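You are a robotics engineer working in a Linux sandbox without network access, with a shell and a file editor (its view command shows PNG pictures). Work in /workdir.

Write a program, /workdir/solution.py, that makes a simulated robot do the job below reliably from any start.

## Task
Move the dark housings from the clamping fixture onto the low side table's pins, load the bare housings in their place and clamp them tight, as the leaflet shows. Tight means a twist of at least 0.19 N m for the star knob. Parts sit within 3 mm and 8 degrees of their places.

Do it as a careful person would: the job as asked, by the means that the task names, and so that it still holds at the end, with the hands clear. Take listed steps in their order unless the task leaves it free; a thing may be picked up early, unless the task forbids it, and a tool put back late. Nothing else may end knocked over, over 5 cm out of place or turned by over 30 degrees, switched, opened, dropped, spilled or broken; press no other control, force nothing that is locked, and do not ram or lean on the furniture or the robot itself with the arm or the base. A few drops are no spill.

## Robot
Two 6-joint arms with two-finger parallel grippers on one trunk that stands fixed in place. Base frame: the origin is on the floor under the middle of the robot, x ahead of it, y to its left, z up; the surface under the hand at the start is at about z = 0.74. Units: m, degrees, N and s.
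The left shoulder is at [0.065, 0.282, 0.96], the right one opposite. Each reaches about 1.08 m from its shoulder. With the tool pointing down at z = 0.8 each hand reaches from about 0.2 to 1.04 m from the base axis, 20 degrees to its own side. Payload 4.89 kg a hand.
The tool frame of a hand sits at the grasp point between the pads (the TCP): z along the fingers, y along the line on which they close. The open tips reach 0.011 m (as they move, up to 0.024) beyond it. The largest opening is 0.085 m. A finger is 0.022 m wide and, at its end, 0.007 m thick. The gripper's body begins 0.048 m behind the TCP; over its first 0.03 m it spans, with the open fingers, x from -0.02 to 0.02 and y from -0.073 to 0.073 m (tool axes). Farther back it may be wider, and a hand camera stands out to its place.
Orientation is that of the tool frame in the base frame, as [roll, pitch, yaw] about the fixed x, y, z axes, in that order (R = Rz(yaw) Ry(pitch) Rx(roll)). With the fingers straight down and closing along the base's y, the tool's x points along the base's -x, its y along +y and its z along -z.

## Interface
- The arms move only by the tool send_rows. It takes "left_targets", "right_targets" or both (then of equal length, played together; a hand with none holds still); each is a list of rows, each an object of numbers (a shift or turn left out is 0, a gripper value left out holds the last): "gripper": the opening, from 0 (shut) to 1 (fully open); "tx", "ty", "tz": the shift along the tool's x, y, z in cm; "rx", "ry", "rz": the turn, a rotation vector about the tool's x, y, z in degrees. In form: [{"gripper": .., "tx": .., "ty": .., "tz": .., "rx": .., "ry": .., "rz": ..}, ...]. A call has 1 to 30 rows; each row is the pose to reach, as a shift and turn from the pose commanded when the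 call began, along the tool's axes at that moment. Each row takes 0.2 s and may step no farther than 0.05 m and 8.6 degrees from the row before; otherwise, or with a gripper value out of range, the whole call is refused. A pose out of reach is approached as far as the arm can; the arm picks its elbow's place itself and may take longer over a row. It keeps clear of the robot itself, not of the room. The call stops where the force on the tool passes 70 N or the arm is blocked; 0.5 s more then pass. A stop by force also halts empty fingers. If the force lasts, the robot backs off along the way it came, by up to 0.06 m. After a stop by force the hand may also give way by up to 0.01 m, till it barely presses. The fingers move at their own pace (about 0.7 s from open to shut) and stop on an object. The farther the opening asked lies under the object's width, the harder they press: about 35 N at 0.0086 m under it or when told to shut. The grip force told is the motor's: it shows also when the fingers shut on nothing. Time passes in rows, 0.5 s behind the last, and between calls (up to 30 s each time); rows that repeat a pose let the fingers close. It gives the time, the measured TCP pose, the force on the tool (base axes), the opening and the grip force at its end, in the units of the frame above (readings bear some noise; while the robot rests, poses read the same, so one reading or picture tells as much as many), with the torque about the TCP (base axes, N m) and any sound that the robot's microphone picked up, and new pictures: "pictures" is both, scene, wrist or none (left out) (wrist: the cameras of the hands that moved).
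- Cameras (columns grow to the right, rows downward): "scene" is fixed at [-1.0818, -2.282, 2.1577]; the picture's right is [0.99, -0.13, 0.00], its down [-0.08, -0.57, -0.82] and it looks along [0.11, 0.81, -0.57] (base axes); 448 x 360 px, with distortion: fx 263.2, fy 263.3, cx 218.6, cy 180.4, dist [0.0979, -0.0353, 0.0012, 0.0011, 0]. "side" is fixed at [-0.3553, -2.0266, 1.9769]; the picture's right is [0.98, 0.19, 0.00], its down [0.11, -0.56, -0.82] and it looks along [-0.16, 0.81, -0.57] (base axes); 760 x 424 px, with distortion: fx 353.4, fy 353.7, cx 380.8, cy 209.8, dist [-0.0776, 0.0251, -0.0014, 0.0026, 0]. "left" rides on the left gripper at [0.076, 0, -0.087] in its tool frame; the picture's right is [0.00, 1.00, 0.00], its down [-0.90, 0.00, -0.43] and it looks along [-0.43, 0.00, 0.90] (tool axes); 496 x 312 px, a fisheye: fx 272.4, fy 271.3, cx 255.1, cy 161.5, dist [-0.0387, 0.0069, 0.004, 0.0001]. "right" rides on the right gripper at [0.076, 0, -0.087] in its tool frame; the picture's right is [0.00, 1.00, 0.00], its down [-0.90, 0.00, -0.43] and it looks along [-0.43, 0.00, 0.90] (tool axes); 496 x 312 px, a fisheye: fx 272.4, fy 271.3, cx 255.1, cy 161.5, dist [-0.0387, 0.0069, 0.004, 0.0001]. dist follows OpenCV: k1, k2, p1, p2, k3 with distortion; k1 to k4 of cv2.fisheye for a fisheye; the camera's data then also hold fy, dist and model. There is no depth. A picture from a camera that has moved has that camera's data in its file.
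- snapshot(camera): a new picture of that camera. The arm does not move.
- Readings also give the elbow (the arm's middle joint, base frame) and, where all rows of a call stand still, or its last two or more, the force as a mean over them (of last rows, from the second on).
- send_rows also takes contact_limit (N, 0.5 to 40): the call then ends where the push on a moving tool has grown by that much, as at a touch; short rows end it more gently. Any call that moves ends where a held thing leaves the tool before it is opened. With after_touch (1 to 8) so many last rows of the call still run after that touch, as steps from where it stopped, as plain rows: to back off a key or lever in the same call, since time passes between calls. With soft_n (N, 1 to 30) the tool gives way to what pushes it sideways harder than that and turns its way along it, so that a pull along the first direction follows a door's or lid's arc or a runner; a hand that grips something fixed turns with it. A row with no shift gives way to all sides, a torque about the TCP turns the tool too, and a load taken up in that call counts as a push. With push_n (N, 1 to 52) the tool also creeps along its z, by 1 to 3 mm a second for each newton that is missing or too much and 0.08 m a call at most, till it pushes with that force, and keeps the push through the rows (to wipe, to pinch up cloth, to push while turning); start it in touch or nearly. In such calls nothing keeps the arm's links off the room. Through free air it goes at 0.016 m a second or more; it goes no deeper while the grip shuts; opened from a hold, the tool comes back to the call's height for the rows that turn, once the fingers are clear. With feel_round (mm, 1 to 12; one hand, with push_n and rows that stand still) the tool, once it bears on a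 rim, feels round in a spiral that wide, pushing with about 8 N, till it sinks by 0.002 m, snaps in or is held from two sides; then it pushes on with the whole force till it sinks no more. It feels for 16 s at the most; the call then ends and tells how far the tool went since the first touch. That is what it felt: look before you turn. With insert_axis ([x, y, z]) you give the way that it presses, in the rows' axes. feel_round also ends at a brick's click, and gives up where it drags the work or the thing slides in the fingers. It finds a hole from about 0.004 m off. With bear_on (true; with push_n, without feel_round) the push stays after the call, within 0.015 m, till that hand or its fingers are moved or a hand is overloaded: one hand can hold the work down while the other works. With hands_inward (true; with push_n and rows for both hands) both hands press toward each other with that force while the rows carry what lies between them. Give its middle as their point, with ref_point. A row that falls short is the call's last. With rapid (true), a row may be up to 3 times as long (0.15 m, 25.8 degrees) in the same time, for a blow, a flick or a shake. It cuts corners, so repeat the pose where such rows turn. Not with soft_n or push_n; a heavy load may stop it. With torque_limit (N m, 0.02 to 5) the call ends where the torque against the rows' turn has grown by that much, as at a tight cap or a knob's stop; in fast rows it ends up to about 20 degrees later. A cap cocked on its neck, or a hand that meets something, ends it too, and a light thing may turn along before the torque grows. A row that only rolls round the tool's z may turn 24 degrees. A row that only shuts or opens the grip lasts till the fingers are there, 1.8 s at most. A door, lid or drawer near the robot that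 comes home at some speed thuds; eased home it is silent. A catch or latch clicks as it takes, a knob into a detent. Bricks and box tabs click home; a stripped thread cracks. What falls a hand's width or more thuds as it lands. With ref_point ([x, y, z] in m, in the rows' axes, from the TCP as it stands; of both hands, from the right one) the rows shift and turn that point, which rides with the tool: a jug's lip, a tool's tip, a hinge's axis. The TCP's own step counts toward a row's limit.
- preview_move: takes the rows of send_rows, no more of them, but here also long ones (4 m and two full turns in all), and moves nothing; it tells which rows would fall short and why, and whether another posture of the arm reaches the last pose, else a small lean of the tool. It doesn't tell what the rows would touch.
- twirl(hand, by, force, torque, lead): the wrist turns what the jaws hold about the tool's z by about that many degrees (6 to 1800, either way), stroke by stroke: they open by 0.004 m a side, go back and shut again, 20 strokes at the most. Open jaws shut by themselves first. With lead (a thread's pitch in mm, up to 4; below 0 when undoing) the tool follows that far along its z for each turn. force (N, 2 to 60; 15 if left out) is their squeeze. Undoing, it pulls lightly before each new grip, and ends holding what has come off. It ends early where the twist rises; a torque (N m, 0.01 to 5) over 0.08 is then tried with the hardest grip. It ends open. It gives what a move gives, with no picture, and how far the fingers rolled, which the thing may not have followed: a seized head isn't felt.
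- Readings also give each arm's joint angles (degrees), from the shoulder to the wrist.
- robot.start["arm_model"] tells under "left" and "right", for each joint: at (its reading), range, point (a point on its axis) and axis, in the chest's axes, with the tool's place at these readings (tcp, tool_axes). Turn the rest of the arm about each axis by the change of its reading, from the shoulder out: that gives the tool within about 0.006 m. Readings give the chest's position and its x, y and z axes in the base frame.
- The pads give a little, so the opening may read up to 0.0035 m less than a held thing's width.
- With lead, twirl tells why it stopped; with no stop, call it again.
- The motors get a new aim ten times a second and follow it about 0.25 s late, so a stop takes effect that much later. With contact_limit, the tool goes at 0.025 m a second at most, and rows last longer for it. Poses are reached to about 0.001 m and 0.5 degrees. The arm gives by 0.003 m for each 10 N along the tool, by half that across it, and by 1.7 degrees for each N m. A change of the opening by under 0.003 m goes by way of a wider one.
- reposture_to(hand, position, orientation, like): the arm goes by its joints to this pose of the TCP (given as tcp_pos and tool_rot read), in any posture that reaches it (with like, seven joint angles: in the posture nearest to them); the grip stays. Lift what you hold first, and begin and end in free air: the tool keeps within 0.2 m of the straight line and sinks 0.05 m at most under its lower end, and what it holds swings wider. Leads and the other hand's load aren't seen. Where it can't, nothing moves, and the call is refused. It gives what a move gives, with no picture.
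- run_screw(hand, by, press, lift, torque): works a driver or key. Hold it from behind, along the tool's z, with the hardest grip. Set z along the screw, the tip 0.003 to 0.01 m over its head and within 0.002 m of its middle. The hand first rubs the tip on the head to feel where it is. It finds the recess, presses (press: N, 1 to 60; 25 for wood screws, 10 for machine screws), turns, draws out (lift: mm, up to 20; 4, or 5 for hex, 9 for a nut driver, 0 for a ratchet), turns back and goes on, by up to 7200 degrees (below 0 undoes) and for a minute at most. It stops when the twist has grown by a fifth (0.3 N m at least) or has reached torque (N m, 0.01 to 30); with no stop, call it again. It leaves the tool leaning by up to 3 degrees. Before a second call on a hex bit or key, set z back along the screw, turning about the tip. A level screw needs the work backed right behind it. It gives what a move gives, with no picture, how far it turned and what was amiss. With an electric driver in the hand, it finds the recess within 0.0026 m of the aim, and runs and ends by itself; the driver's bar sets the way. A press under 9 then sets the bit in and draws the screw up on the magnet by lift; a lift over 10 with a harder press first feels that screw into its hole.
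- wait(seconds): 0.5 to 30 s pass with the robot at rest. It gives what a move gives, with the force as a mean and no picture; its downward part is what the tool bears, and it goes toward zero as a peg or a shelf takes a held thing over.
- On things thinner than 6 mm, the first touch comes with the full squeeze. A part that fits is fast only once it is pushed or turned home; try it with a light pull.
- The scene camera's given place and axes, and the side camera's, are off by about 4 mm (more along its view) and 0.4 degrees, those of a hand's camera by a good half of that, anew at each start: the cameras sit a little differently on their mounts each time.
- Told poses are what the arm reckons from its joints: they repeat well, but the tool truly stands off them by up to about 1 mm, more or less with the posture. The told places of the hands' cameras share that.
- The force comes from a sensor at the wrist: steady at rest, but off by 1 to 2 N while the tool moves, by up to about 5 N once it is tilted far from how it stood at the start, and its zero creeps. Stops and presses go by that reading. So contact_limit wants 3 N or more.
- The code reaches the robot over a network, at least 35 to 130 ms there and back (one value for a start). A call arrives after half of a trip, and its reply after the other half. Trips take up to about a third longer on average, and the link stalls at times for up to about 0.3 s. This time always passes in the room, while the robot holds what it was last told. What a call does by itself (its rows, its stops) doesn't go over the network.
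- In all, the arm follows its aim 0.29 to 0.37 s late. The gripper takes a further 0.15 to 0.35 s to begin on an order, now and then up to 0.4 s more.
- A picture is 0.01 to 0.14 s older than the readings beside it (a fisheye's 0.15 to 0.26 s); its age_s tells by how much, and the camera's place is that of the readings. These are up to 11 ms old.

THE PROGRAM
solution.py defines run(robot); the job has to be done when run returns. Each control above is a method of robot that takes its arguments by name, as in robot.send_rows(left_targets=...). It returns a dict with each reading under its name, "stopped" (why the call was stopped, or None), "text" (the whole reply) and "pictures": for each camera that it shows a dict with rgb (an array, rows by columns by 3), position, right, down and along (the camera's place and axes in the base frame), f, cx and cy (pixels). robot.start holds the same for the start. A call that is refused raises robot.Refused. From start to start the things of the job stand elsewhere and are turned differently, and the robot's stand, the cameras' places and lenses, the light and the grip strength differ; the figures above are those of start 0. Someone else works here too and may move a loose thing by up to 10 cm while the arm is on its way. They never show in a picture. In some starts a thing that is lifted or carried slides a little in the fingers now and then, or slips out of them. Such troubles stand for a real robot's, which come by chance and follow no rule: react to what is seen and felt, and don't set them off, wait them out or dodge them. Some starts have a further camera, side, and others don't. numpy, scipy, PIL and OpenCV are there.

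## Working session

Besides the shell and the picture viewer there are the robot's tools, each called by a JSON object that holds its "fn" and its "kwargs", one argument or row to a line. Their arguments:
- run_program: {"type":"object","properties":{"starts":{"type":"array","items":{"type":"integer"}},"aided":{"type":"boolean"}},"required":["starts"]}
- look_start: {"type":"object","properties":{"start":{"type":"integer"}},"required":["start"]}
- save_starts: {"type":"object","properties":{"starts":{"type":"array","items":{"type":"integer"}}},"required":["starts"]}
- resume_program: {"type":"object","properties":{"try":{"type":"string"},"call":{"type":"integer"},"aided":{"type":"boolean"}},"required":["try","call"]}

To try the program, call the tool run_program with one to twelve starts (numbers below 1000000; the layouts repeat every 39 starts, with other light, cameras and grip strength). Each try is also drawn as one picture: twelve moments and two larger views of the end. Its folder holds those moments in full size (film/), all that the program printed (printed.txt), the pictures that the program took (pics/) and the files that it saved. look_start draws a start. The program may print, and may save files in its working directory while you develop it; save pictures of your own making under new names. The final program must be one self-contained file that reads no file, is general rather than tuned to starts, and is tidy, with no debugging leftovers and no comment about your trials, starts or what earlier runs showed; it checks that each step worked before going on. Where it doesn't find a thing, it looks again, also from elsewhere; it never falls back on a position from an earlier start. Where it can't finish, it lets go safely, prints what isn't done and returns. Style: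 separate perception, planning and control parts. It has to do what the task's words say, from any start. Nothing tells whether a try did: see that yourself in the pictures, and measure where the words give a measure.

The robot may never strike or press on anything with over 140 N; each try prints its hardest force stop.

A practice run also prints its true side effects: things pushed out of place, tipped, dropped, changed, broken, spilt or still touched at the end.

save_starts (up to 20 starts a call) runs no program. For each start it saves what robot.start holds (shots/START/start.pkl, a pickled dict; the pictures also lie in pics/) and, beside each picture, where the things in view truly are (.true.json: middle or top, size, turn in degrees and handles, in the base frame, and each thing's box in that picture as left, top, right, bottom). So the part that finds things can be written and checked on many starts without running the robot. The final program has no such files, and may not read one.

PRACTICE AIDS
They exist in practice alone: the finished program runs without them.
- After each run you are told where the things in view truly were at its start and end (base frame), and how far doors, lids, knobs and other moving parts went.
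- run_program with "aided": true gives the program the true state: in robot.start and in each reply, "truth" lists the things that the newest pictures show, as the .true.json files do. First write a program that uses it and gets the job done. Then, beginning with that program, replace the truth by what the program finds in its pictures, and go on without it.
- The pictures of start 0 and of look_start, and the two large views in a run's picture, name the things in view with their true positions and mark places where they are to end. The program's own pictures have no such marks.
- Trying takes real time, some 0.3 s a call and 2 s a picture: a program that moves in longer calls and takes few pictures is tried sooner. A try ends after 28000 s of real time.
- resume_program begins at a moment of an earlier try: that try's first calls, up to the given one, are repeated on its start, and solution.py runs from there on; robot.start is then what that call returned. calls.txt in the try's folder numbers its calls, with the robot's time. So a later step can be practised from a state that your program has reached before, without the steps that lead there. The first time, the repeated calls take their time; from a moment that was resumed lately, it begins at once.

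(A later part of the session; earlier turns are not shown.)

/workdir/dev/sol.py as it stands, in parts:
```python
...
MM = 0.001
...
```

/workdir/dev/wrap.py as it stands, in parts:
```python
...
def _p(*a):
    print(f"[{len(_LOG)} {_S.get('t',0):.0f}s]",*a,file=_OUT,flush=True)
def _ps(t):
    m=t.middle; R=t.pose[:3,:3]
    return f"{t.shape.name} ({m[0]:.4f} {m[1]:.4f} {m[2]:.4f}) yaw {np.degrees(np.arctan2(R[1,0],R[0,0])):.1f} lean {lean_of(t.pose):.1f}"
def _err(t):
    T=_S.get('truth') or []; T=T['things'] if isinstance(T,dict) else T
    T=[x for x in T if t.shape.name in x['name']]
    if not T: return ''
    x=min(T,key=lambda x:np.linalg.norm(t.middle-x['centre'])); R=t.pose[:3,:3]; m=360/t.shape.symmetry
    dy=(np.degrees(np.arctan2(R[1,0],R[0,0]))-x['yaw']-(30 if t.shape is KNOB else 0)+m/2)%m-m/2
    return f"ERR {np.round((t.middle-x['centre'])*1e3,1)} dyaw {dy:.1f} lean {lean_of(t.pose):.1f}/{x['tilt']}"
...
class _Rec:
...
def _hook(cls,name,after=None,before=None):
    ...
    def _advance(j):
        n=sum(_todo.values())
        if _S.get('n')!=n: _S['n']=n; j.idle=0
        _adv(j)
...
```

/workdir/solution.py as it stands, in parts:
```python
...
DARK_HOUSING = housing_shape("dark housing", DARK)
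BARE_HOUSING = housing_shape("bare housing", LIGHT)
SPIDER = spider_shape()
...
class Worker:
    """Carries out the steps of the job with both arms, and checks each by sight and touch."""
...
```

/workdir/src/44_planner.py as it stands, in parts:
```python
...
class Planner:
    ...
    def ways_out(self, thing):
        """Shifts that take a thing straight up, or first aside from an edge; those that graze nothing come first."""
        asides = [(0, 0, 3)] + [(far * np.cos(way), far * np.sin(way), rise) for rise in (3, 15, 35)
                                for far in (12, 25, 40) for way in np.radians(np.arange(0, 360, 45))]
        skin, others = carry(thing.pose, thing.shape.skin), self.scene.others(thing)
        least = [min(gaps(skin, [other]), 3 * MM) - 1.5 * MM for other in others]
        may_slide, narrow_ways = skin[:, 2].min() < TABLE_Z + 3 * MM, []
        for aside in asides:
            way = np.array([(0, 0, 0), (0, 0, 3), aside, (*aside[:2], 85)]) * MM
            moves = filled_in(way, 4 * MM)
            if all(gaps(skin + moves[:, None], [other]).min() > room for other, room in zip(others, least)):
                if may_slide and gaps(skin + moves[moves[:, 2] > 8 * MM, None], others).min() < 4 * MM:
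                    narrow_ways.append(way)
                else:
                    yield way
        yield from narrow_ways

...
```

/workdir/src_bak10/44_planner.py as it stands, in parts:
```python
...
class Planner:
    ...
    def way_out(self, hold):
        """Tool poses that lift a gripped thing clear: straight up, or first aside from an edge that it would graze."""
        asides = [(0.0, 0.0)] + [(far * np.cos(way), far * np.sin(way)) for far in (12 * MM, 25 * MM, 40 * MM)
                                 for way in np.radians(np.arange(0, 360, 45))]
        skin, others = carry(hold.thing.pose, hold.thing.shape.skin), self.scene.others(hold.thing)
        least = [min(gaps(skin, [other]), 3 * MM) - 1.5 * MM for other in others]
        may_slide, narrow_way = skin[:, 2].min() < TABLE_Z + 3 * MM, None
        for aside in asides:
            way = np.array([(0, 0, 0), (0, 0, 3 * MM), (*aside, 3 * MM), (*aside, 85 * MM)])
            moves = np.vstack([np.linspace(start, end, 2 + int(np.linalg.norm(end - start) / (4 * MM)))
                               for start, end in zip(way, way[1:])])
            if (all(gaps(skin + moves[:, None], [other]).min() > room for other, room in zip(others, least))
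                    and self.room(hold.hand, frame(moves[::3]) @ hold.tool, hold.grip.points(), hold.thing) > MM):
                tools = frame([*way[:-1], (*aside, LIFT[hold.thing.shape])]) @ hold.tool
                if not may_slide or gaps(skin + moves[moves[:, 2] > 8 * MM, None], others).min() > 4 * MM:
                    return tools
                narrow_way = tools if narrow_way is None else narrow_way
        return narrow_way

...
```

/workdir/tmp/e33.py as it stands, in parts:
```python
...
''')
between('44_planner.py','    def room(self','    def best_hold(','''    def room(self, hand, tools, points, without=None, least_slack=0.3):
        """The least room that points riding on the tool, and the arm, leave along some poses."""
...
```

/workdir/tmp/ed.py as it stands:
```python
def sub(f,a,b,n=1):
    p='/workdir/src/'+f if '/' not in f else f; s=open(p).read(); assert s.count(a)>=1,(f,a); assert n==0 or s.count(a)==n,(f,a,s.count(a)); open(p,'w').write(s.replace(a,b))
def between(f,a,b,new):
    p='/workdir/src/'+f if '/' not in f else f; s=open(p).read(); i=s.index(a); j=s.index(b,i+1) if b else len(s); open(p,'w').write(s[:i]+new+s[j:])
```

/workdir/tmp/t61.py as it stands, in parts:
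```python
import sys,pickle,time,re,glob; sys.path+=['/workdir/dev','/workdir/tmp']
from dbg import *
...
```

```bash
cd /workdir; python3 - <<'EOF'
import sys; sys.path+=['/workdir/tmp']
from ed import *
sub('44_planner.py','''        asides = [(0, 0, 3)] + [(far * np.cos(way), far * np.sin(way), rise) for rise in (3, 15, 35)
                                for far in (12, 25, 40) for way in np.radians(np.arange(0, 360, 45))]
''','''        asides = [(0.0, 0.0)] + [(far * np.cos(way), far * np.sin(way)) for far in (12 * MM, 25 * MM, 40 * MM)
                                 for way in np.radians(np.arange(0, 360, 45))]
''')
sub('44_planner.py','''            way = np.array([(0, 0, 0), (0, 0, 3), aside, (*aside[:2], 85)]) * MM
''','''            way = np.array([(0, 0, 0), (0, 0, 3 * MM), (*aside, 3 * MM), (*aside, 85 * MM)])
''')
EOF
cp -r src src_bak11; cat dev/wrap.py; cat build.py; cat tmp/sum.sh
```

```text
# ---- development wrapper ----
import pickle as _pk, time as _tm, os as _os, traceback as _tb
_run=run; _LOG=[]; _OUT=open('dev.txt','w'); _S={}
def _p(*a):
    print(f"[{len(_LOG)} {_S.get('t',0):.0f}s]",*a,file=_OUT,flush=True)
def _ps(t):
    m=t.middle; R=t.pose[:3,:3]
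    return f"{t.shape.name} ({m[0]:.4f} {m[1]:.4f} {m[2]:.4f}) yaw {np.degrees(np.arctan2(R[1,0],R[0,0])):.1f} lean {lean_of(t.pose):.1f}"
def _err(t):
    T=_S.get('truth') or []; T=T['things'] if isinstance(T,dict) else T
    T=[x for x in T if t.shape.name in x['name']]
    if not T: return ''
    x=min(T,key=lambda x:np.linalg.norm(t.middle-x['centre'])); R=t.pose[:3,:3]; m=360/t.shape.symmetry
    dy=(np.degrees(np.arctan2(R[1,0],R[0,0]))-x['yaw']-(30 if t.shape is KNOB else 0)+m/2)%m-m/2
    return f"ERR {np.round((t.middle-x['centre'])*1e3,1)} dyaw {dy:.1f} lean {lean_of(t.pose):.1f}/{x['tilt']}"
def _gd(g):
    c=g.pose[:3,1]; return f"yaw{np.degrees(np.arctan2(-c[0],c[1])):.1f} tilt{180-lean_of(g.pose):.1f} at{np.round(g.pose[:3,3]*1e3,1)} sp{g.spare*1e3:.0f}"
class _Rec:
    def __init__(s,r): s._r=r; s.start=r.start; s.Refused=r.Refused; s._keep('start',{},r.start)
    def _keep(s,n,k,r):
        _S['t']=r.get('t',_S.get('t',0))
        if r.get('truth'): _S['truth']=r['truth']
        d={a:b for a,b in r.items() if a!='text'}; d['pictures']={h:v for h,v in (r.get('pictures') or {}).items() if h in HANDS}; d['call']=(n,k)
        with open('log.pks','ab') as f: _pk.dump(d,f)
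        _LOG.append(n)
    def __getattr__(s,n):
        def f(**k):
            r=getattr(s._r,n)(**k); s._keep(n,k,r)
            if r.get('stopped'):
                h='left' if ('left_targets' in k or k.get('hand')=='left') else 'right'
                _p('  stop',r['stopped'][:70],r[h+'_tcp_pos'],'F',r[h+'_wrist_force'],'T',r[h+'_wrist_torque'])
            return r
        return f
def _hook(cls,name,after=None,before=None):
    f=getattr(cls,name)
    def g(self,*a,**k):
        if before: before(self,*a,**k)
        try: r=f(self,*a,**k)
        except Trouble as e:
            if not getattr(e,'told',0): e.told=1; _p('!!',name,e)
            if after and name in('_confirm','_measure_grip'): after(self,None,*a,**k)
            raise
        if after: after(self,r,*a,**k)
        return r
    setattr(cls,name,g)
def _dump(w):
    with open('states.pks','ab') as f: _pk.dump((len(_LOG),[(t.shape.name,t.pose) for t in w.scene.things],{h:w.arms[h].camera.mount for h in HANDS},w.scene.table,w.hold and (w.hold.hand,w.hold.thing.shape.name,w.hold.grip.pose)),f)
_hook(Worker,'pick',before=lambda w,h:(_dump(w),_p('PICK',h.hand,_ps(h.thing),_gd(h.grip))))
_hook(Worker,'_confirm',lambda w,r,t,v,tol:_p('  confirm',_ps(t),f"fit {w.scene.fit(t,v[-1:]):.2f}",_err(t)))
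_hook(Worker,'_measure_grip',lambda w,r,v:w.hold and (_dump(w),_p('  grip',_gd(w.hold.grip),f"w {w.arms[w.hold.hand].width*1e3:.1f} edge {edge_fit(w.hold.thing,[v],[]):.2f}",_err(w.hold.thing))))
_hook(Worker,'_seat',lambda w,r,d:_p('  seated; station',np.round(d.station.pose[:2,3],4)),lambda w,d:_p(' SEAT',np.round(d.pose[:3,3],4),'station',np.round(d.station.pose[:2,3],4)))
_hook(Worker,'_set_down',None,lambda w,d:_p(' RELAY',np.round(d.pose[:3,3],4),f"lean {lean_of(d.pose):.0f}"))
_hook(Worker,'tighten',lambda w,r,h:_p('TIGHT',r,_ps(h.thing),_err(h.thing)))
_hook(Worker,'recover',None,lambda w:_p('RECOVER'))
_hook(Worker,'_move'); _hook(Worker,'place'); _hook(Job,'advance')
_hook(Worker,'look_around',lambda w,r,p:(_dump(w),_p('LOOKED',np.round(p,2),'missing',[m.name for m in w.scene.missing()])))
_hook(Worker,'survey',lambda w,r:(_dump(w),_p('SURVEY missing',[m.name for m in w.scene.missing()])))
def _breakaway(w):
    h=w.planner.best_grip(w.scene.all(KNOB)[0]); a=w.arms[h.hand]; w._reach(h); w._grip(h); z=a.reading[h.hand+'_wrist_torque'][2]
    for k in range(12):
        a._send(np.array([[0,0,0,0,0,-np.radians(.4)]]*2)); _p('BREAK',round(a.reading[h.hand+'_wrist_torque'][2]-z,2),a.reading[h.hand+'_tool_rot'][2],_err(h.thing))
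    w._back_out(h)
_hook(Worker,'_back_out',None,lambda w,h:0)
_so=Arm.set_opening
def _set(a,o):
    was=a.opening; _so(a,o)
    if 0<was<.058 and a.opening>was+.005 and a.reading[a.hand+'_wrist_force'][2]<-1.8: _p('  HANG?',a.reading[a.hand+'_wrist_force'],round(180-lean_of(a.pose)))
Arm.set_opening=_set
_N=int(_os.getcwd().split('start')[-1]) if 'start' in _os.getcwd() else 0
PATIENCE=10
if 2000<=_N<3000:
    _R=np.random.default_rng(_N); _plan={'n':0,'housing':int(_R.integers(0,8)),'spider':1,'star knob':int(_R.random()<.6)}
    _mv=Worker._move
    def _move(w,hand,goal):
        h=w.hold
        if h and h.hand==hand:
            if h.thing.shape in HOUSINGS: go=_plan['n']==_plan['housing']; _plan['n']+=1
            else: go=_plan[h.thing.shape.name]; _plan[h.thing.shape.name]=0
            a=w.arms[hand]; legs=go and w.planner.route(hand,a.pose,goal,h.points,True)
            if legs:
                k=int(len(legs[2])*_R.random()**.6); len(legs[0])>1 and a.follow(legs[0][1:]); a.follow(legs[1][1:]); a.follow(legs[2][:k+1])
                a.set_opening(a.width+8*MM); a.set_opening(0.); a.wait(1)
                T=_S['truth']; T=T['things'] if isinstance(T,dict) else T
                _p('DROPPED',h.thing.shape.name,'from',a.pose[:3,3].round(3))
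                raise Trouble('dropped')
        _mv(w,hand,goal)
    Worker._move=_move
if 7000<=_N<9000:
    _R=np.random.default_rng(_N); _todo={SPIDER:4} if _N<8000 else {BARE_HOUSING:3}; _seat0=Worker._seat
    def _seat(w,drop):
        h=w.hold; a=w.arms[h.hand]; sh=h.thing.shape
        if _todo.get(sh) and (sh is SPIDER or sum(t.seated for t in w.scene.all(sh))>=(3-_todo[sh])+(_N%2)):
            for _ in range(30):
                way=_R.uniform(0,2*np.pi); c=drop.station.pose[:2,3]+_R.uniform(.04,.12)*np.array([np.cos(way),np.sin(way)])
                g=frame((*c,1),(turn('z',_R.uniform(-30,30))@turn('x',_R.normal(0,7))@turn('y',_R.normal(0,7))@a.pose)[:3,:3])
                g=shift(z=w.planner.floor+.03-lowest(g,h.points))@g
                if w.planner.route(h.hand,a.pose,g,h.points): break
            _todo[sh]-=1; w.travel(h.hand,g); a.set_opening(a.width+10*MM); a.set_opening(0.); a.wait(1)
            _p('DROPPED',sh.name,'from',a.pose[:3,3].round(3)); raise Trouble('dropped')
        _seat0(w,drop)
    Worker._seat=_seat
    _adv=Job.advance
    def _advance(j):
        n=sum(_todo.values())
        if _S.get('n')!=n: _S['n']=n; j.idle=0
        _adv(j)
    Job.advance=_advance
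if 5000<=_N<5100:
    _R=np.random.default_rng(_N); _left={'spider':1,'star knob':1}; _ph=Worker._press_home
    def _press(w,goal,lead):
        h=w.hold; a=w.arms[h.hand]
        if _left.get(h.thing.shape.name):
            _left[h.thing.shape.name]=0
            a.follow([shift(*_R.normal(0,.001,2),(lead+.007)*_R.uniform(.7,1))@goal],.005,8)
            a.set_opening(a.width+8*MM); a.set_opening(0.); a.wait(1); _p('DROPPED',h.thing.shape.name,a.pose[:3,3].round(3),a.width)
            raise Trouble('dropped')
        return _ph(w,goal,lead)
    Worker._press_home=_press
if 6000<=_N<6100:
    _ld=Job.load; _todo={SPIDER,KNOB}
    def _load(j,step,seated):
        w=j.worker
        if step.shape in _todo:
            _todo.remove(step.shape); t=w.scene.all(step.shape)[0]; keep=dict(LOOKALIKE); _p('FLIPPING',t.shape.name)
            w.look_around(t.middle[:2]); t=w.scene.all(step.shape)[0]
            if not w.planner.in_the_open(t): j.move(w.planner.best_hold([t],[]))
            LOOKALIKE.clear(); cf=Worker._confirm; mg=Worker._measure_grip
            Worker._confirm=lambda *a:0; Worker._measure_grip=lambda *a:0
            try:
                t.pose=t.pose@keep[t.shape]
                for _ in range(1+(t.shape is KNOB)):
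                    w.planner.in_the_open=lambda t:False
                    j.move(w.planner.best_hold([t],[]))
            except Exception as e: _p('flip failed',repr(e))
            finally: LOOKALIKE.update(keep); Worker._confirm=cf; Worker._measure_grip=mg; del w.planner.in_the_open
            if t in w.scene.things: w.scene.things.remove(t)
            _p('FLIPPED',_err(t)); raise Trouble('flipped')
        _ld(j,step,seated)
    Job.load=_load
if 3000<=_N<3100:
    def _run(robot):
        job=Job(robot); w=job.worker; P=w.planner; w.survey(); R=np.random.default_rng(_N)
        for rep in range(2):
            k=w.scene.all(KNOB)[0]; done=False
            for b,h in P.holds(k):
                if h.grip.width<.038 or P.cramp(h,h.tool,h.grip.spare)>1: continue
                spots=P.spots(k); spots=[spots[i] for i in R.permutation(len(spots))]
                D=[Drop(shift(*d.pose[:2,3])@shift(z=.001)@rest) for d in spots[:12] for roll in range(0,360,60) for rest in tipped(KNOB,90,[18],R.uniform(0,360,3),[-roll])]
                D=[d for d in D if tool_lean(d.pose@h.grip.pose)<47]
                d=P.best_drop(h,D)
                if d: done=True; break
            if not done: _p('cannot lay'); return
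            w.pick(h); w.travel(h.hand,shift(z=.06)@d.pose@h.grip.pose); w._set_down(d); w._let_go(); w.scene.things.remove(k); w.focus=d.pose[:2,3]; _p('LAID',d.pose[:3,3])
            for _ in range(3):
                try:
                    w.recover(); k=w.scene.all(KNOB)[0]; _p('FOUND',_ps(k),_err(k)); h=P.best_hold([k],[])
                    if h is None: _p('NO HOLD'); return
                    w.pick(h); w.place([])
                    if lean_of(k.pose)<5: break
                except (Trouble,IndexError) as e: _p('trouble',e)
def run(robot):
    t=_tm.process_time()
    try: _run(_Rec(robot))
    except Exception: _p(_tb.format_exc()); raise
    finally: print(f'cpu {_tm.process_time()-t:.0f}s'); _p('END')
import glob,sys
text="\n\n".join(open(f).read().rstrip()+"\n" for f in sorted(glob.glob('/workdir/src/*.py')))
open('/workdir/dev/sol.py','w').write(text)
if 'final' in sys.argv: open('/workdir/solution.py','w').write(text)
elif 'dev' in sys.argv: open('/workdir/solution.py','w').write(text+"\n\n"+open('/workdir/dev/wrap.py').read())
print(len(text.splitlines()),'lines')
#!/bin/bash
# sum.sh RUNNO : troubles of each start
for d in runs/$1_*; do echo "== $(basename $d) $(tail -1 $d/dev.txt | cut -c1-30) relays $(grep -c RELAY $d/dev.txt) $(tail -2 $d/printed.txt | head -1 | cut -c1-60)"; grep '!!\|Traceback' $d/dev.txt | sed 's/ housing//g; s/; the commanded.*//' | cut -c1-140 | head -${2:-8}; done
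```

```bash
cd /workdir; python3 - <<'EOF'
import sys; sys.path+=['/workdir/tmp']
from ed import *
f='/workdir/dev/wrap.py'
sub(f,'''if 7000<=_N<9000:
    _R=np.random.default_rng(_N); _todo={SPIDER:4} if _N<8000 else {BARE_HOUSING:3}; _seat0=Worker._seat''','''if 7000<=_N<10000:
    _R=np.random.default_rng(_N); _todo={SPIDER:1} if _N<8000 else {BARE_HOUSING:1} if _N<9000 else {DARK_HOUSING:1}; _seat0=Worker._seat''')
sub(f,">=(3-_todo[sh])+(_N%2))",">=1+_N%3)")
sub(f,'''    def _advance(j):
''','''    def _advance(j):
        if _tm.process_time()>800 or len(_LOG)>850: _p('CUT'); j.idle=99; return
''')
sub(f,"_hook(Worker,'recover'","_hook(Scene,'find_fallen',lambda s,r,v:_p('  FALLEN',len(s.things),_ps(s.things[-1]),_err(s.things[-1])))\n_hook(Worker,'recover'")
EOF
python3 build.py dev
```

```text
2015 lines
```

{"fn": "run_program", "kwargs": {
  "starts": [8101,8102,8103,8104,8105,8106,7101,7102,7103,7104,9101,9102],
  "aided": true
}}

```text
start 8101: the program ran to its end; ended at 1080 s after 379 calls; force stops 0; side effects: none; picture: runs/032_start8101/film.png
truly, at the start (base frame, m): small bare housing middle [0.783, -0.132, 0.782], turned 79.0 degrees; small dark housing middle [0.495, -0.333, 0.782], turned 77.0 degrees; small bare housing middle [0.872, 0.099, 0.782], turned 125.0 degrees; small dark housing middle [0.803, -0.277, 0.782], turned 98.0 degrees; small bare housing middle [0.541, 0.029, 0.782], turned 175.0 degrees; small dark housing middle [0.484, -0.126, 0.782], turned 52.0 degrees; small bare housing middle [0.642, 0.111, 0.782], turned 93.0 degrees; small dark housing middle [0.624, -0.163, 0.796], turned 65.0 degrees; clamp spider middle [0.66, 0.294, 0.75], turned -97.0 degrees; star knob middle [0.815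, -0.61, 0.75], turned 122.0 degrees
truly, at the end (base frame, m): small bare housing middle [0.675, -0.198, 0.808], turned 90.0 degrees; small dark housing middle [0.597, -0.475, 0.851], turned -90.0 degrees; small bare housing middle [0.575, -0.302, 0.808], turned -90.0 degrees; small dark housing middle [0.693, -0.593, 0.851], turned -90.0 degrees; small bare housing middle [0.675, -0.302, 0.808], turned -90.0 degrees; small dark housing middle [0.597, -0.593, 0.851], turned -90.0 degrees; small bare housing middle [0.575, -0.198, 0.808], turned 90.0 degrees; small dark housing middle [0.693, -0.475, 0.851], turned -90.0 degrees; clamp spider middle [0.625, -0.25, 0.86], turned 0.0 degrees; star knob middle [0.625, -0.25, 0.88], turned 140.0 degrees
Trouble: dropped.
Done: all parts are seated, and the star knob has borne a twist of 0.38 N m.
cpu 92s

start 8102: the program ran to its end; ended at 1306 s after 484 calls; force stops 0; side effects: none; picture: runs/032_start8102/film.png
truly, at the start (base frame, m): small bare housing middle [0.826, -0.044, 0.782], turned -1.0 degrees; small dark housing middle [0.834, -0.184, 0.782], turned 42.0 degrees; small bare housing middle [0.851, 0.083, 0.782], turned -110.0 degrees; small dark housing middle [0.8, -0.31, 0.791], turned -163.0 degrees; small bare housing middle [0.651, 0.03, 0.782], turned 60.0 degrees; small dark housing middle [0.534, -0.053, 0.782], turned 50.0 degrees; small bare housing middle [0.589, 0.208, 0.782], turned 66.0 degrees; small dark housing middle [0.689, -0.087, 0.796], turned 7.0 degrees; clamp spider middle [0.842, 0.242, 0.75], turned 128.0 degrees; star knob middle [0.652, -0.647, 0.75], turned 172.0 degrees
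truly, at the end (base frame, m): small bare housing middle [0.725, -0.252, 0.808], turned -90.0 degrees; small dark housing middle [0.743, -0.425, 0.851], turned -90.0 degrees; small bare housing middle [0.625, -0.252, 0.808], turned -90.0 degrees; small dark housing middle [0.743, -0.543, 0.851], turned -90.0 degrees; small bare housing middle [0.625, -0.148, 0.808], turned 90.0 degrees; small dark housing middle [0.647, -0.425, 0.851], turned -90.0 degrees; small bare housing middle [0.725, -0.148, 0.808], turned 90.0 degrees; small dark housing middle [0.647, -0.543, 0.851], turned -90.0 degrees; clamp spider middle [0.675, -0.2, 0.86], turned 90.0 degrees; star knob middle [0.675, -0.2, 0.88], turned 160.0 degrees
Trouble: dropped.
Trouble: the bare housing isn't where it was expected.
Trouble: the left hand didn't get through: stopped in row 11 (left hand): the held thing left the tool; the commanded pose is now the measured one.
Trouble: the bare housing isn't where it was expected.
Done: all parts are seated, and the star knob has borne a twist of 0.38 N m.
cpu 107s

start 8103: the program ran to its end; ended at 2348 s after 719 calls; force stops 0; side effects: none; picture: runs/032_start8103/film.png
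truly, at the start (base frame, m): small bare housing middle [0.603, -0.002, 0.782], turned 85.0 degrees; small dark housing middle [0.764, -0.181, 0.782], turned 101.0 degrees; small bare housing middle [0.731, 0.058, 0.782], turned -160.0 degrees; small dark housing middle [0.792, -0.31, 0.782], turned 131.0 degrees; small bare housing middle [0.487, -0.104, 0.782], turned 83.0 degrees; small dark housing middle [0.575, -0.148, 0.808], turned 90.0 degrees; small bare housing middle [0.743, -0.057, 0.782], turned 1.0 degrees; small dark housing middle [0.477, -0.297, 0.766], turned 117.0 degrees; clamp spider middle [0.618, 0.229, 0.75], turned 92.0 degrees; star knob middle [0.494, -0.374, 0.75], turned 72.0 degrees
truly, at the end (base frame, m): small bare housing middle [0.675, -0.252, 0.808], turned -90.0 degrees; small dark housing middle [0.597, -0.425, 0.851], turned -90.0 degrees; small bare housing middle [0.575, -0.252, 0.808], turned -90.0 degrees; small dark housing middle [0.693, -0.425, 0.851], turned -90.0 degrees; small bare housing middle [0.575, -0.148, 0.808], turned 90.0 degrees; small dark housing middle [0.597, -0.543, 0.851], turned -90.0 degrees; small bare housing middle [0.675, -0.148, 0.808], turned 90.0 degrees; small dark housing middle [0.693, -0.543, 0.851], turned -90.0 degrees; clamp spider middle [0.625, -0.2, 0.86], turned 90.0 degrees; star knob middle [0.625, -0.2, 0.88], turned 170.0 degrees
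Trouble: the right hand didn't get through: stopped in row 12 (right hand): the held thing left the tool; the commanded pose is now the measured one.
Trouble: dropped.
Trouble: no grip on the bare housing is free.
Trouble: no grip on the bare housing is free.
Trouble: no grip on the bare housing is free.
Trouble: there is no room to grip the bare housing.
Done: all parts are seated, and the star knob has borne a twist of 0.38 N m.
cpu 746s

start 8104: the program ran to its end; ended at 1049 s after 368 calls; force stops 0; side effects: none; picture: runs/032_start8104/film.png
truly, at the start (base frame, m): small bare housing middle [0.831, -0.03, 0.782], turned -161.0 degrees; small dark housing middle [0.847, -0.15, 0.782], turned -164.0 degrees; small bare housing middle [0.956, 0.09, 0.782], turned 34.0 degrees; small dark housing middle [0.544, -0.399, 0.782], turned 8.0 degrees; small bare housing middle [0.524, -0.198, 0.782], turned -127.0 degrees; small dark housing middle [0.704, 0.096, 0.782], turned -122.0 degrees; small bare housing middle [0.693, -0.037, 0.782], turned 5.0 degrees; small dark housing middle [0.838, -0.307, 0.782], turned 25.0 degrees; clamp spider middle [0.717, 0.239, 0.75], turned 170.0 degrees; star knob middle [0.729, -0.783, 0.75], turned -94.0 degrees
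truly, at the end (base frame, m): small bare housing middle [0.725, -0.252, 0.808], turned -90.0 degrees; small dark housing middle [0.743, -0.543, 0.851], turned -90.0 degrees; small bare housing middle [0.725, -0.148, 0.808], turned 90.0 degrees; small dark housing middle [0.647, -0.543, 0.851], turned -90.0 degrees; small bare housing middle [0.625, -0.252, 0.808], turned -90.0 degrees; small dark housing middle [0.743, -0.425, 0.851], turned -90.0 degrees; small bare housing middle [0.625, -0.148, 0.808], turned 90.0 degrees; small dark housing middle [0.647, -0.425, 0.851], turned -90.0 degrees; clamp spider middle [0.675, -0.2, 0.86], turned -180.0 degrees; star knob middle [0.675, -0.2, 0.88], turned -50.0 degrees
Trouble: dropped.
Done: all parts are seated, and the star knob has borne a twist of 0.38 N m.
cpu 91s

start 8105: the program ran to its end; ended at 1114 s after 407 calls; force stops 0; side effects: none; picture: runs/032_start8105/film.png
truly, at the start (base frame, m): small bare housing middle [0.64, 0.068, 0.782], turned 0.0 degrees; small dark housing middle [0.625, -0.098, 0.808], turned 90.0 degrees; small bare housing middle [0.773, 0.109, 0.782], turned -42.0 degrees; small dark housing middle [0.75, -0.11, 0.782], turned 100.0 degrees; small bare housing middle [0.345, -0.077, 0.782], turned -86.0 degrees; small dark housing middle [0.445, -0.108, 0.79], turned -11.0 degrees; small bare housing middle [0.547, 0.19, 0.782], turned 118.0 degrees; small dark housing middle [0.45, -0.221, 0.782], turned 84.0 degrees; clamp spider middle [0.518, 0.338, 0.75], turned -96.0 degrees; star knob middle [0.603, -0.619, 0.75], turned -38.0 degrees
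truly, at the end (base frame, m): small bare housing middle [0.625, -0.202, 0.808], turned -90.0 degrees; small dark housing middle [0.547, -0.493, 0.851], turned -90.0 degrees; small bare housing middle [0.525, -0.098, 0.808], turned 90.0 degrees; small dark housing middle [0.643, -0.493, 0.851], turned -90.0 degrees; small bare housing middle [0.525, -0.202, 0.808], turned -90.0 degrees; small dark housing middle [0.643, -0.375, 0.851], turned -90.0 degrees; small bare housing middle [0.625, -0.098, 0.808], turned 90.0 degrees; small dark housing middle [0.547, -0.375, 0.851], turned -90.0 degrees; clamp spider middle [0.575, -0.15, 0.86], turned -90.0 degrees; star knob middle [0.575, -0.15, 0.88], turned 61.0 degrees
Trouble: dropped.
Trouble: the bare housing isn't where it was expected.
Trouble: there is no room to grip the bare housing.
Done: all parts are seated, and the star knob has borne a twist of 0.38 N m.
cpu 99s

start 8106: the program ran to its end; ended at 1433 s after 466 calls; force stops 0; side effects: none; picture: runs/032_start8106/film.png
truly, at the start (base frame, m): small bare housing middle [0.333, -0.157, 0.782], turned 176.0 degrees; small dark housing middle [0.744, -0.2, 0.782], turned 27.0 degrees; small bare housing middle [0.682, 0.066, 0.782], turned -130.0 degrees; small dark housing middle [0.447, -0.372, 0.782], turned 52.0 degrees; small bare housing middle [0.527, -0.045, 0.782], turned 13.0 degrees; small dark housing middle [0.746, -0.397, 0.782], turned -157.0 degrees; small bare housing middle [0.723, -0.053, 0.782], turned -29.0 degrees; small dark housing middle [0.582, -0.162, 0.796], turned 32.0 degrees; clamp spider middle [0.454, 0.212, 0.75], turned 171.0 degrees; star knob middle [0.769, -0.596, 0.75], turned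 -7.0 degrees
truly, at the end (base frame, m): small bare housing middle [0.236, -0.582, 0.766], turned -151.0 degrees; small dark housing middle [0.547, -0.593, 0.851], turned -90.0 degrees; small bare housing middle [0.525, -0.302, 0.808], turned -90.0 degrees; small dark housing middle [0.643, -0.593, 0.851], turned -90.0 degrees; small bare housing middle [0.525, -0.198, 0.808], turned 90.0 degrees; small dark housing middle [0.643, -0.475, 0.851], turned -90.0 degrees; small bare housing middle [0.625, -0.302, 0.808], turned -90.0 degrees; small dark housing middle [0.547, -0.475, 0.851], turned -90.0 degrees; clamp spider middle [0.454, 0.212, 0.75], turned 171.0 degrees; star knob middle [0.769, -0.596, 0.75], turned -7.0 degrees
Trouble: dropped.
Trouble: there is no room to grip the bare housing.
Trouble: the right hand didn't get through: stopped in row 13 (right hand): the held thing left the tool; the commanded pose is now the measured one.
Trouble: no bare housing is in sight.
Trouble: no bare housing is in sight.
Not done: load the bare housings onto the fixture's pins; put the spider onto the post; put the star knob onto the stud; tighten the star knob.
cpu 512s

start 7101: the program ran to its end; ended at 965 s after 365 calls; force stops 0; side effects: none; picture: runs/032_start7101/film.png
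truly, at the start (base frame, m): small bare housing middle [0.876, -0.168, 0.782], turned -112.0 degrees; small dark housing middle [0.886, -0.312, 0.782], turned -51.0 degrees; small bare housing middle [0.949, 0.02, 0.782], turned 105.0 degrees; small dark housing middle [0.576, -0.353, 0.782], turned -1.0 degrees; small bare housing middle [0.786, -0.053, 0.782], turned 23.0 degrees; small dark housing middle [0.577, -0.129, 0.782], turned -46.0 degrees; small bare housing middle [0.721, 0.048, 0.782], turned 164.0 degrees; small dark housing middle [0.675, -0.302, 0.808], turned -90.0 degrees; clamp spider middle [0.856, 0.181, 0.75], turned 6.0 degrees; star knob middle [0.539, -0.721, 0.75], turned -176.0 degrees
truly, at the end (base frame, m): small bare housing middle [0.775, -0.302, 0.808], turned -89.0 degrees; small dark housing middle [0.793, -0.593, 0.851], turned -90.0 degrees; small bare housing middle [0.675, -0.198, 0.808], turned 90.0 degrees; small dark housing middle [0.793, -0.475, 0.851], turned -89.0 degrees; small bare housing middle [0.675, -0.302, 0.808], turned -90.0 degrees; small dark housing middle [0.697, -0.593, 0.851], turned -90.0 degrees; small bare housing middle [0.775, -0.198, 0.808], turned 90.0 degrees; small dark housing middle [0.697, -0.475, 0.851], turned -90.0 degrees; clamp spider middle [0.725, -0.25, 0.86], turned 0.0 degrees; star knob middle [0.725, -0.25, 0.88], turned -90.0 degrees
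Trouble: dropped.
Done: all parts are seated, and the star knob has borne a twist of 0.38 N m.
cpu 74s

start 7102: the program ran to its end; ended at 1347 s after 499 calls; force stops 0; side effects: none; picture: runs/032_start7102/film.png
truly, at the start (base frame, m): small bare housing middle [0.873, -0.032, 0.782], turned -59.0 degrees; small dark housing middle [0.855, -0.185, 0.782], turned -56.0 degrees; small bare housing middle [0.995, 0.02, 0.782], turned -57.0 degrees; small dark housing middle [0.638, -0.237, 0.796], turned 95.0 degrees; small bare housing middle [0.735, -0.095, 0.782], turned 174.0 degrees; small dark housing middle [0.626, 0.057, 0.782], turned 14.0 degrees; small bare housing middle [0.612, -0.063, 0.782], turned -169.0 degrees; small dark housing middle [0.9, -0.409, 0.782], turned 47.0 degrees; clamp spider middle [0.809, 0.211, 0.75], turned -30.0 degrees; star knob middle [0.775, -0.75, 0.75], turned -72.0 degrees
truly, at the end (base frame, m): small bare housing middle [0.675, -0.302, 0.808], turned -90.0 degrees; small dark housing middle [0.793, -0.475, 0.851], turned -90.0 degrees; small bare housing middle [0.675, -0.198, 0.808], turned 90.0 degrees; small dark housing middle [0.697, -0.475, 0.851], turned -90.0 degrees; small bare housing middle [0.775, -0.198, 0.808], turned 90.0 degrees; small dark housing middle [0.793, -0.593, 0.851], turned -90.0 degrees; small bare housing middle [0.775, -0.302, 0.808], turned -90.0 degrees; small dark housing middle [0.697, -0.593, 0.851], turned -90.0 degrees; clamp spider middle [0.725, -0.25, 0.86], turned 180.0 degrees; star knob middle [0.725, -0.25, 0.88], turned -60.0 degrees
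Trouble: the bare housing isn't where it was expected.
Trouble: dropped.
Trouble: the spider isn't where it was expected.
Trouble: the right hand didn't get through: stopped in row 10 (right hand): the held thing left the tool; the commanded pose is now the measured one.
Trouble: the right hand didn't get through: stopped in row 10 (right hand): the held thing left the tool; the commanded pose is now the measured one.
Done: all parts are seated, and the star knob has borne a twist of 0.38 N m.
cpu 106s

start 7103: the program ran to its end; ended at 1385 s after 533 calls; force stops 0; side effects: none; picture: runs/032_start7103/film.png
truly, at the start (base frame, m): small bare housing middle [0.774, -0.015, 0.782], turned 65.0 degrees; small dark housing middle [0.725, -0.206, 0.766], turned -94.0 degrees; small bare housing middle [0.648, 0.051, 0.782], turned -180.0 degrees; small dark housing middle [0.58, -0.169, 0.796], turned 109.0 degrees; small bare housing middle [0.627, -0.035, 0.782], turned -6.0 degrees; small dark housing middle [0.45, -0.166, 0.789], turned -68.0 degrees; small bare housing middle [0.481, -0.022, 0.782], turned -46.0 degrees; small dark housing middle [0.451, -0.418, 0.782], turned 100.0 degrees; clamp spider middle [0.551, 0.253, 0.75], turned 119.0 degrees; star knob middle [0.731, -0.711, 0.75], turned 172.0 degrees
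truly, at the end (base frame, m): small bare housing middle [0.625, -0.198, 0.808], turned 90.0 degrees; small dark housing middle [0.547, -0.475, 0.851], turned -90.0 degrees; small bare housing middle [0.525, -0.198, 0.808], turned 90.0 degrees; small dark housing middle [0.547, -0.593, 0.851], turned -91.0 degrees; small bare housing middle [0.525, -0.302, 0.808], turned -90.0 degrees; small dark housing middle [0.643, -0.475, 0.851], turned -90.0 degrees; small bare housing middle [0.625, -0.302, 0.808], turned -90.0 degrees; small dark housing middle [0.643, -0.593, 0.851], turned -90.0 degrees; clamp spider middle [0.575, -0.25, 0.86], turned 90.0 degrees; star knob middle [0.575, -0.25, 0.88], turned 170.0 degrees
Trouble: the dark housing isn't where it was expected.
Trouble: dropped.
Trouble: the spider isn't where it was expected.
Trouble: the spider isn't where it was expected.
Trouble: the spider isn't where it was expected.
Trouble: the spider isn't where it was expected.
Done: all parts are seated, and the star knob has borne a twist of 0.38 N m.
cpu 142s

start 7104: the program ran to its end; ended at 997 s after 360 calls; force stops 0; side effects: none; picture: runs/032_start7104/film.png
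truly, at the start (base frame, m): small bare housing middle [0.773, -0.159, 0.782], turned -11.0 degrees; small dark housing middle [0.659, 0.08, 0.782], turned -105.0 degrees; small bare housing middle [0.794, 0.029, 0.782], turned -10.0 degrees; small dark housing middle [0.772, -0.303, 0.782], turned -62.0 degrees; small bare housing middle [0.824, 0.199, 0.782], turned 73.0 degrees; small dark housing middle [0.517, -0.425, 0.782], turned 154.0 degrees; small bare housing middle [0.533, -0.022, 0.782], turned 124.0 degrees; small dark housing middle [0.489, -0.164, 0.782], turned 68.0 degrees; clamp spider middle [0.615, 0.235, 0.75], turned 130.0 degrees; star knob middle [0.526, -0.713, 0.75], turned -53.0 degrees
truly, at the end (base frame, m): small bare housing middle [0.575, -0.252, 0.808], turned -90.0 degrees; small dark housing middle [0.693, -0.543, 0.851], turned -90.0 degrees; small bare housing middle [0.675, -0.252, 0.808], turned -90.0 degrees; small dark housing middle [0.693, -0.425, 0.851], turned -90.0 degrees; small bare housing middle [0.575, -0.148, 0.808], turned 90.0 degrees; small dark housing middle [0.597, -0.425, 0.851], turned -90.0 degrees; small bare housing middle [0.675, -0.148, 0.808], turned 90.0 degrees; small dark housing middle [0.597, -0.543, 0.851], turned -90.0 degrees; clamp spider middle [0.625, -0.2, 0.86], turned 90.0 degrees; star knob middle [0.625, -0.2, 0.88], turned -30.0 degrees
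Trouble: dropped.
Trouble: the right hand didn't get through: stopped in row 4 (right hand): the held thing left the tool; the commanded pose is now the measured one.
Done: all parts are seated, and the star knob has borne a twist of 0.38 N m.
cpu 82s

start 9101: the program ran to its end; ended at 1395 s after 548 calls; force stops 0; side effects: none; picture: runs/032_start9101/film.png
truly, at the start (base frame, m): small bare housing middle [0.87, 0.253, 0.782], turned 179.0 degrees; small dark housing middle [0.549, -0.36, 0.782], turned -117.0 degrees; small bare housing middle [0.596, 0.146, 0.782], turned 170.0 degrees; small dark housing middle [0.863, -0.166, 0.782], turned -77.0 degrees; small bare housing middle [0.748, 0.089, 0.782], turned 101.0 degrees; small dark housing middle [0.546, -0.09, 0.788], turned -93.0 degrees; small bare housing middle [0.527, 0.023, 0.782], turned -21.0 degrees; small dark housing middle [0.542, -0.253, 0.79], turned 5.0 degrees; clamp spider middle [0.683, 0.316, 0.75], turned -56.0 degrees; star knob middle [0.622, -0.6, 0.75], turned 162.0 degrees
truly, at the end (base frame, m): small bare housing middle [0.87, 0.253, 0.782], turned 179.0 degrees; small dark housing middle [0.682, -0.486, 0.83], turned 166.0 degrees; small bare housing middle [0.596, 0.146, 0.782], turned 170.0 degrees; small dark housing middle [0.743, -0.493, 0.851], turned -90.0 degrees; small bare housing middle [0.748, 0.089, 0.782], turned 101.0 degrees; small dark housing middle [0.441, -0.539, 0.782], turned -150.0 degrees; small bare housing middle [0.527, 0.023, 0.782], turned -21.0 degrees; small dark housing middle [0.647, -0.375, 0.851], turned -90.0 degrees; clamp spider middle [0.683, 0.316, 0.75], turned -56.0 degrees; star knob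 middle [0.531, -0.66, 0.75], turned 150.0 degrees
Trouble: dropped.
Trouble: the dark housing has no way out.
Trouble: no grip on the dark housing is free.
Trouble: no grip on the dark housing is free.
Trouble: no grip on the dark housing is free.
Not done: move the dark housings onto the side table's pins; load the bare housings onto the fixture's pins; put the spider onto the post; put the star knob onto the stud; tighten the star knob.
cpu 298s

start 9102: the program ran to its end; ended at 1872 s after 500 calls; force stops 0; side effects: co dark on the floor; picture: runs/032_start9102/film.png
truly, at the start (base frame, m): small bare housing middle [0.573, 0.012, 0.782], turned 95.0 degrees; small dark housing middle [0.82, -0.038, 0.782], turned 157.0 degrees; small bare housing middle [0.951, 0.015, 0.782], turned -66.0 degrees; small dark housing middle [0.817, -0.347, 0.766], turned 88.0 degrees; small bare housing middle [0.682, -0.018, 0.782], turned 99.0 degrees; small dark housing middle [0.549, -0.47, 0.782], turned -114.0 degrees; small bare housing middle [0.821, -0.178, 0.782], turned -147.0 degrees; small dark housing middle [0.548, -0.279, 0.79], turned 0.0 degrees; clamp spider middle [0.818, 0.189, 0.75], turned -82.0 degrees; star knob middle [0.846, -0.693, 0.75], turned -28.0 degrees
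truly, at the end (base frame, m): small bare housing middle [0.573, 0.012, 0.782], turned 95.0 degrees; small dark housing middle [0.743, -0.475, 0.851], turned -90.0 degrees; small bare housing middle [0.951, 0.015, 0.782], turned -66.0 degrees; small dark housing middle [0.471, -0.419, 0.782], turned 119.0 degrees; small bare housing middle [0.682, -0.018, 0.782], turned 99.0 degrees; small dark housing middle [0.647, -0.593, 0.851], turned -90.0 degrees; small bare housing middle [0.821, -0.178, 0.782], turned -147.0 degrees; small dark housing middle [0.98, -1.274, 0.026], turned -176.0 degrees; clamp spider middle [0.818, 0.189, 0.75], turned -82.0 degrees; star knob middle [0.846, -0.693, 0.75], turned -28.0 degrees
Trouble: dropped.
Not done: move the dark housings onto the side table's pins; load the bare housings onto the fixture's pins; put the spider onto the post; put the star knob onto the stud; tighten the star knob.
cpu 936s
```

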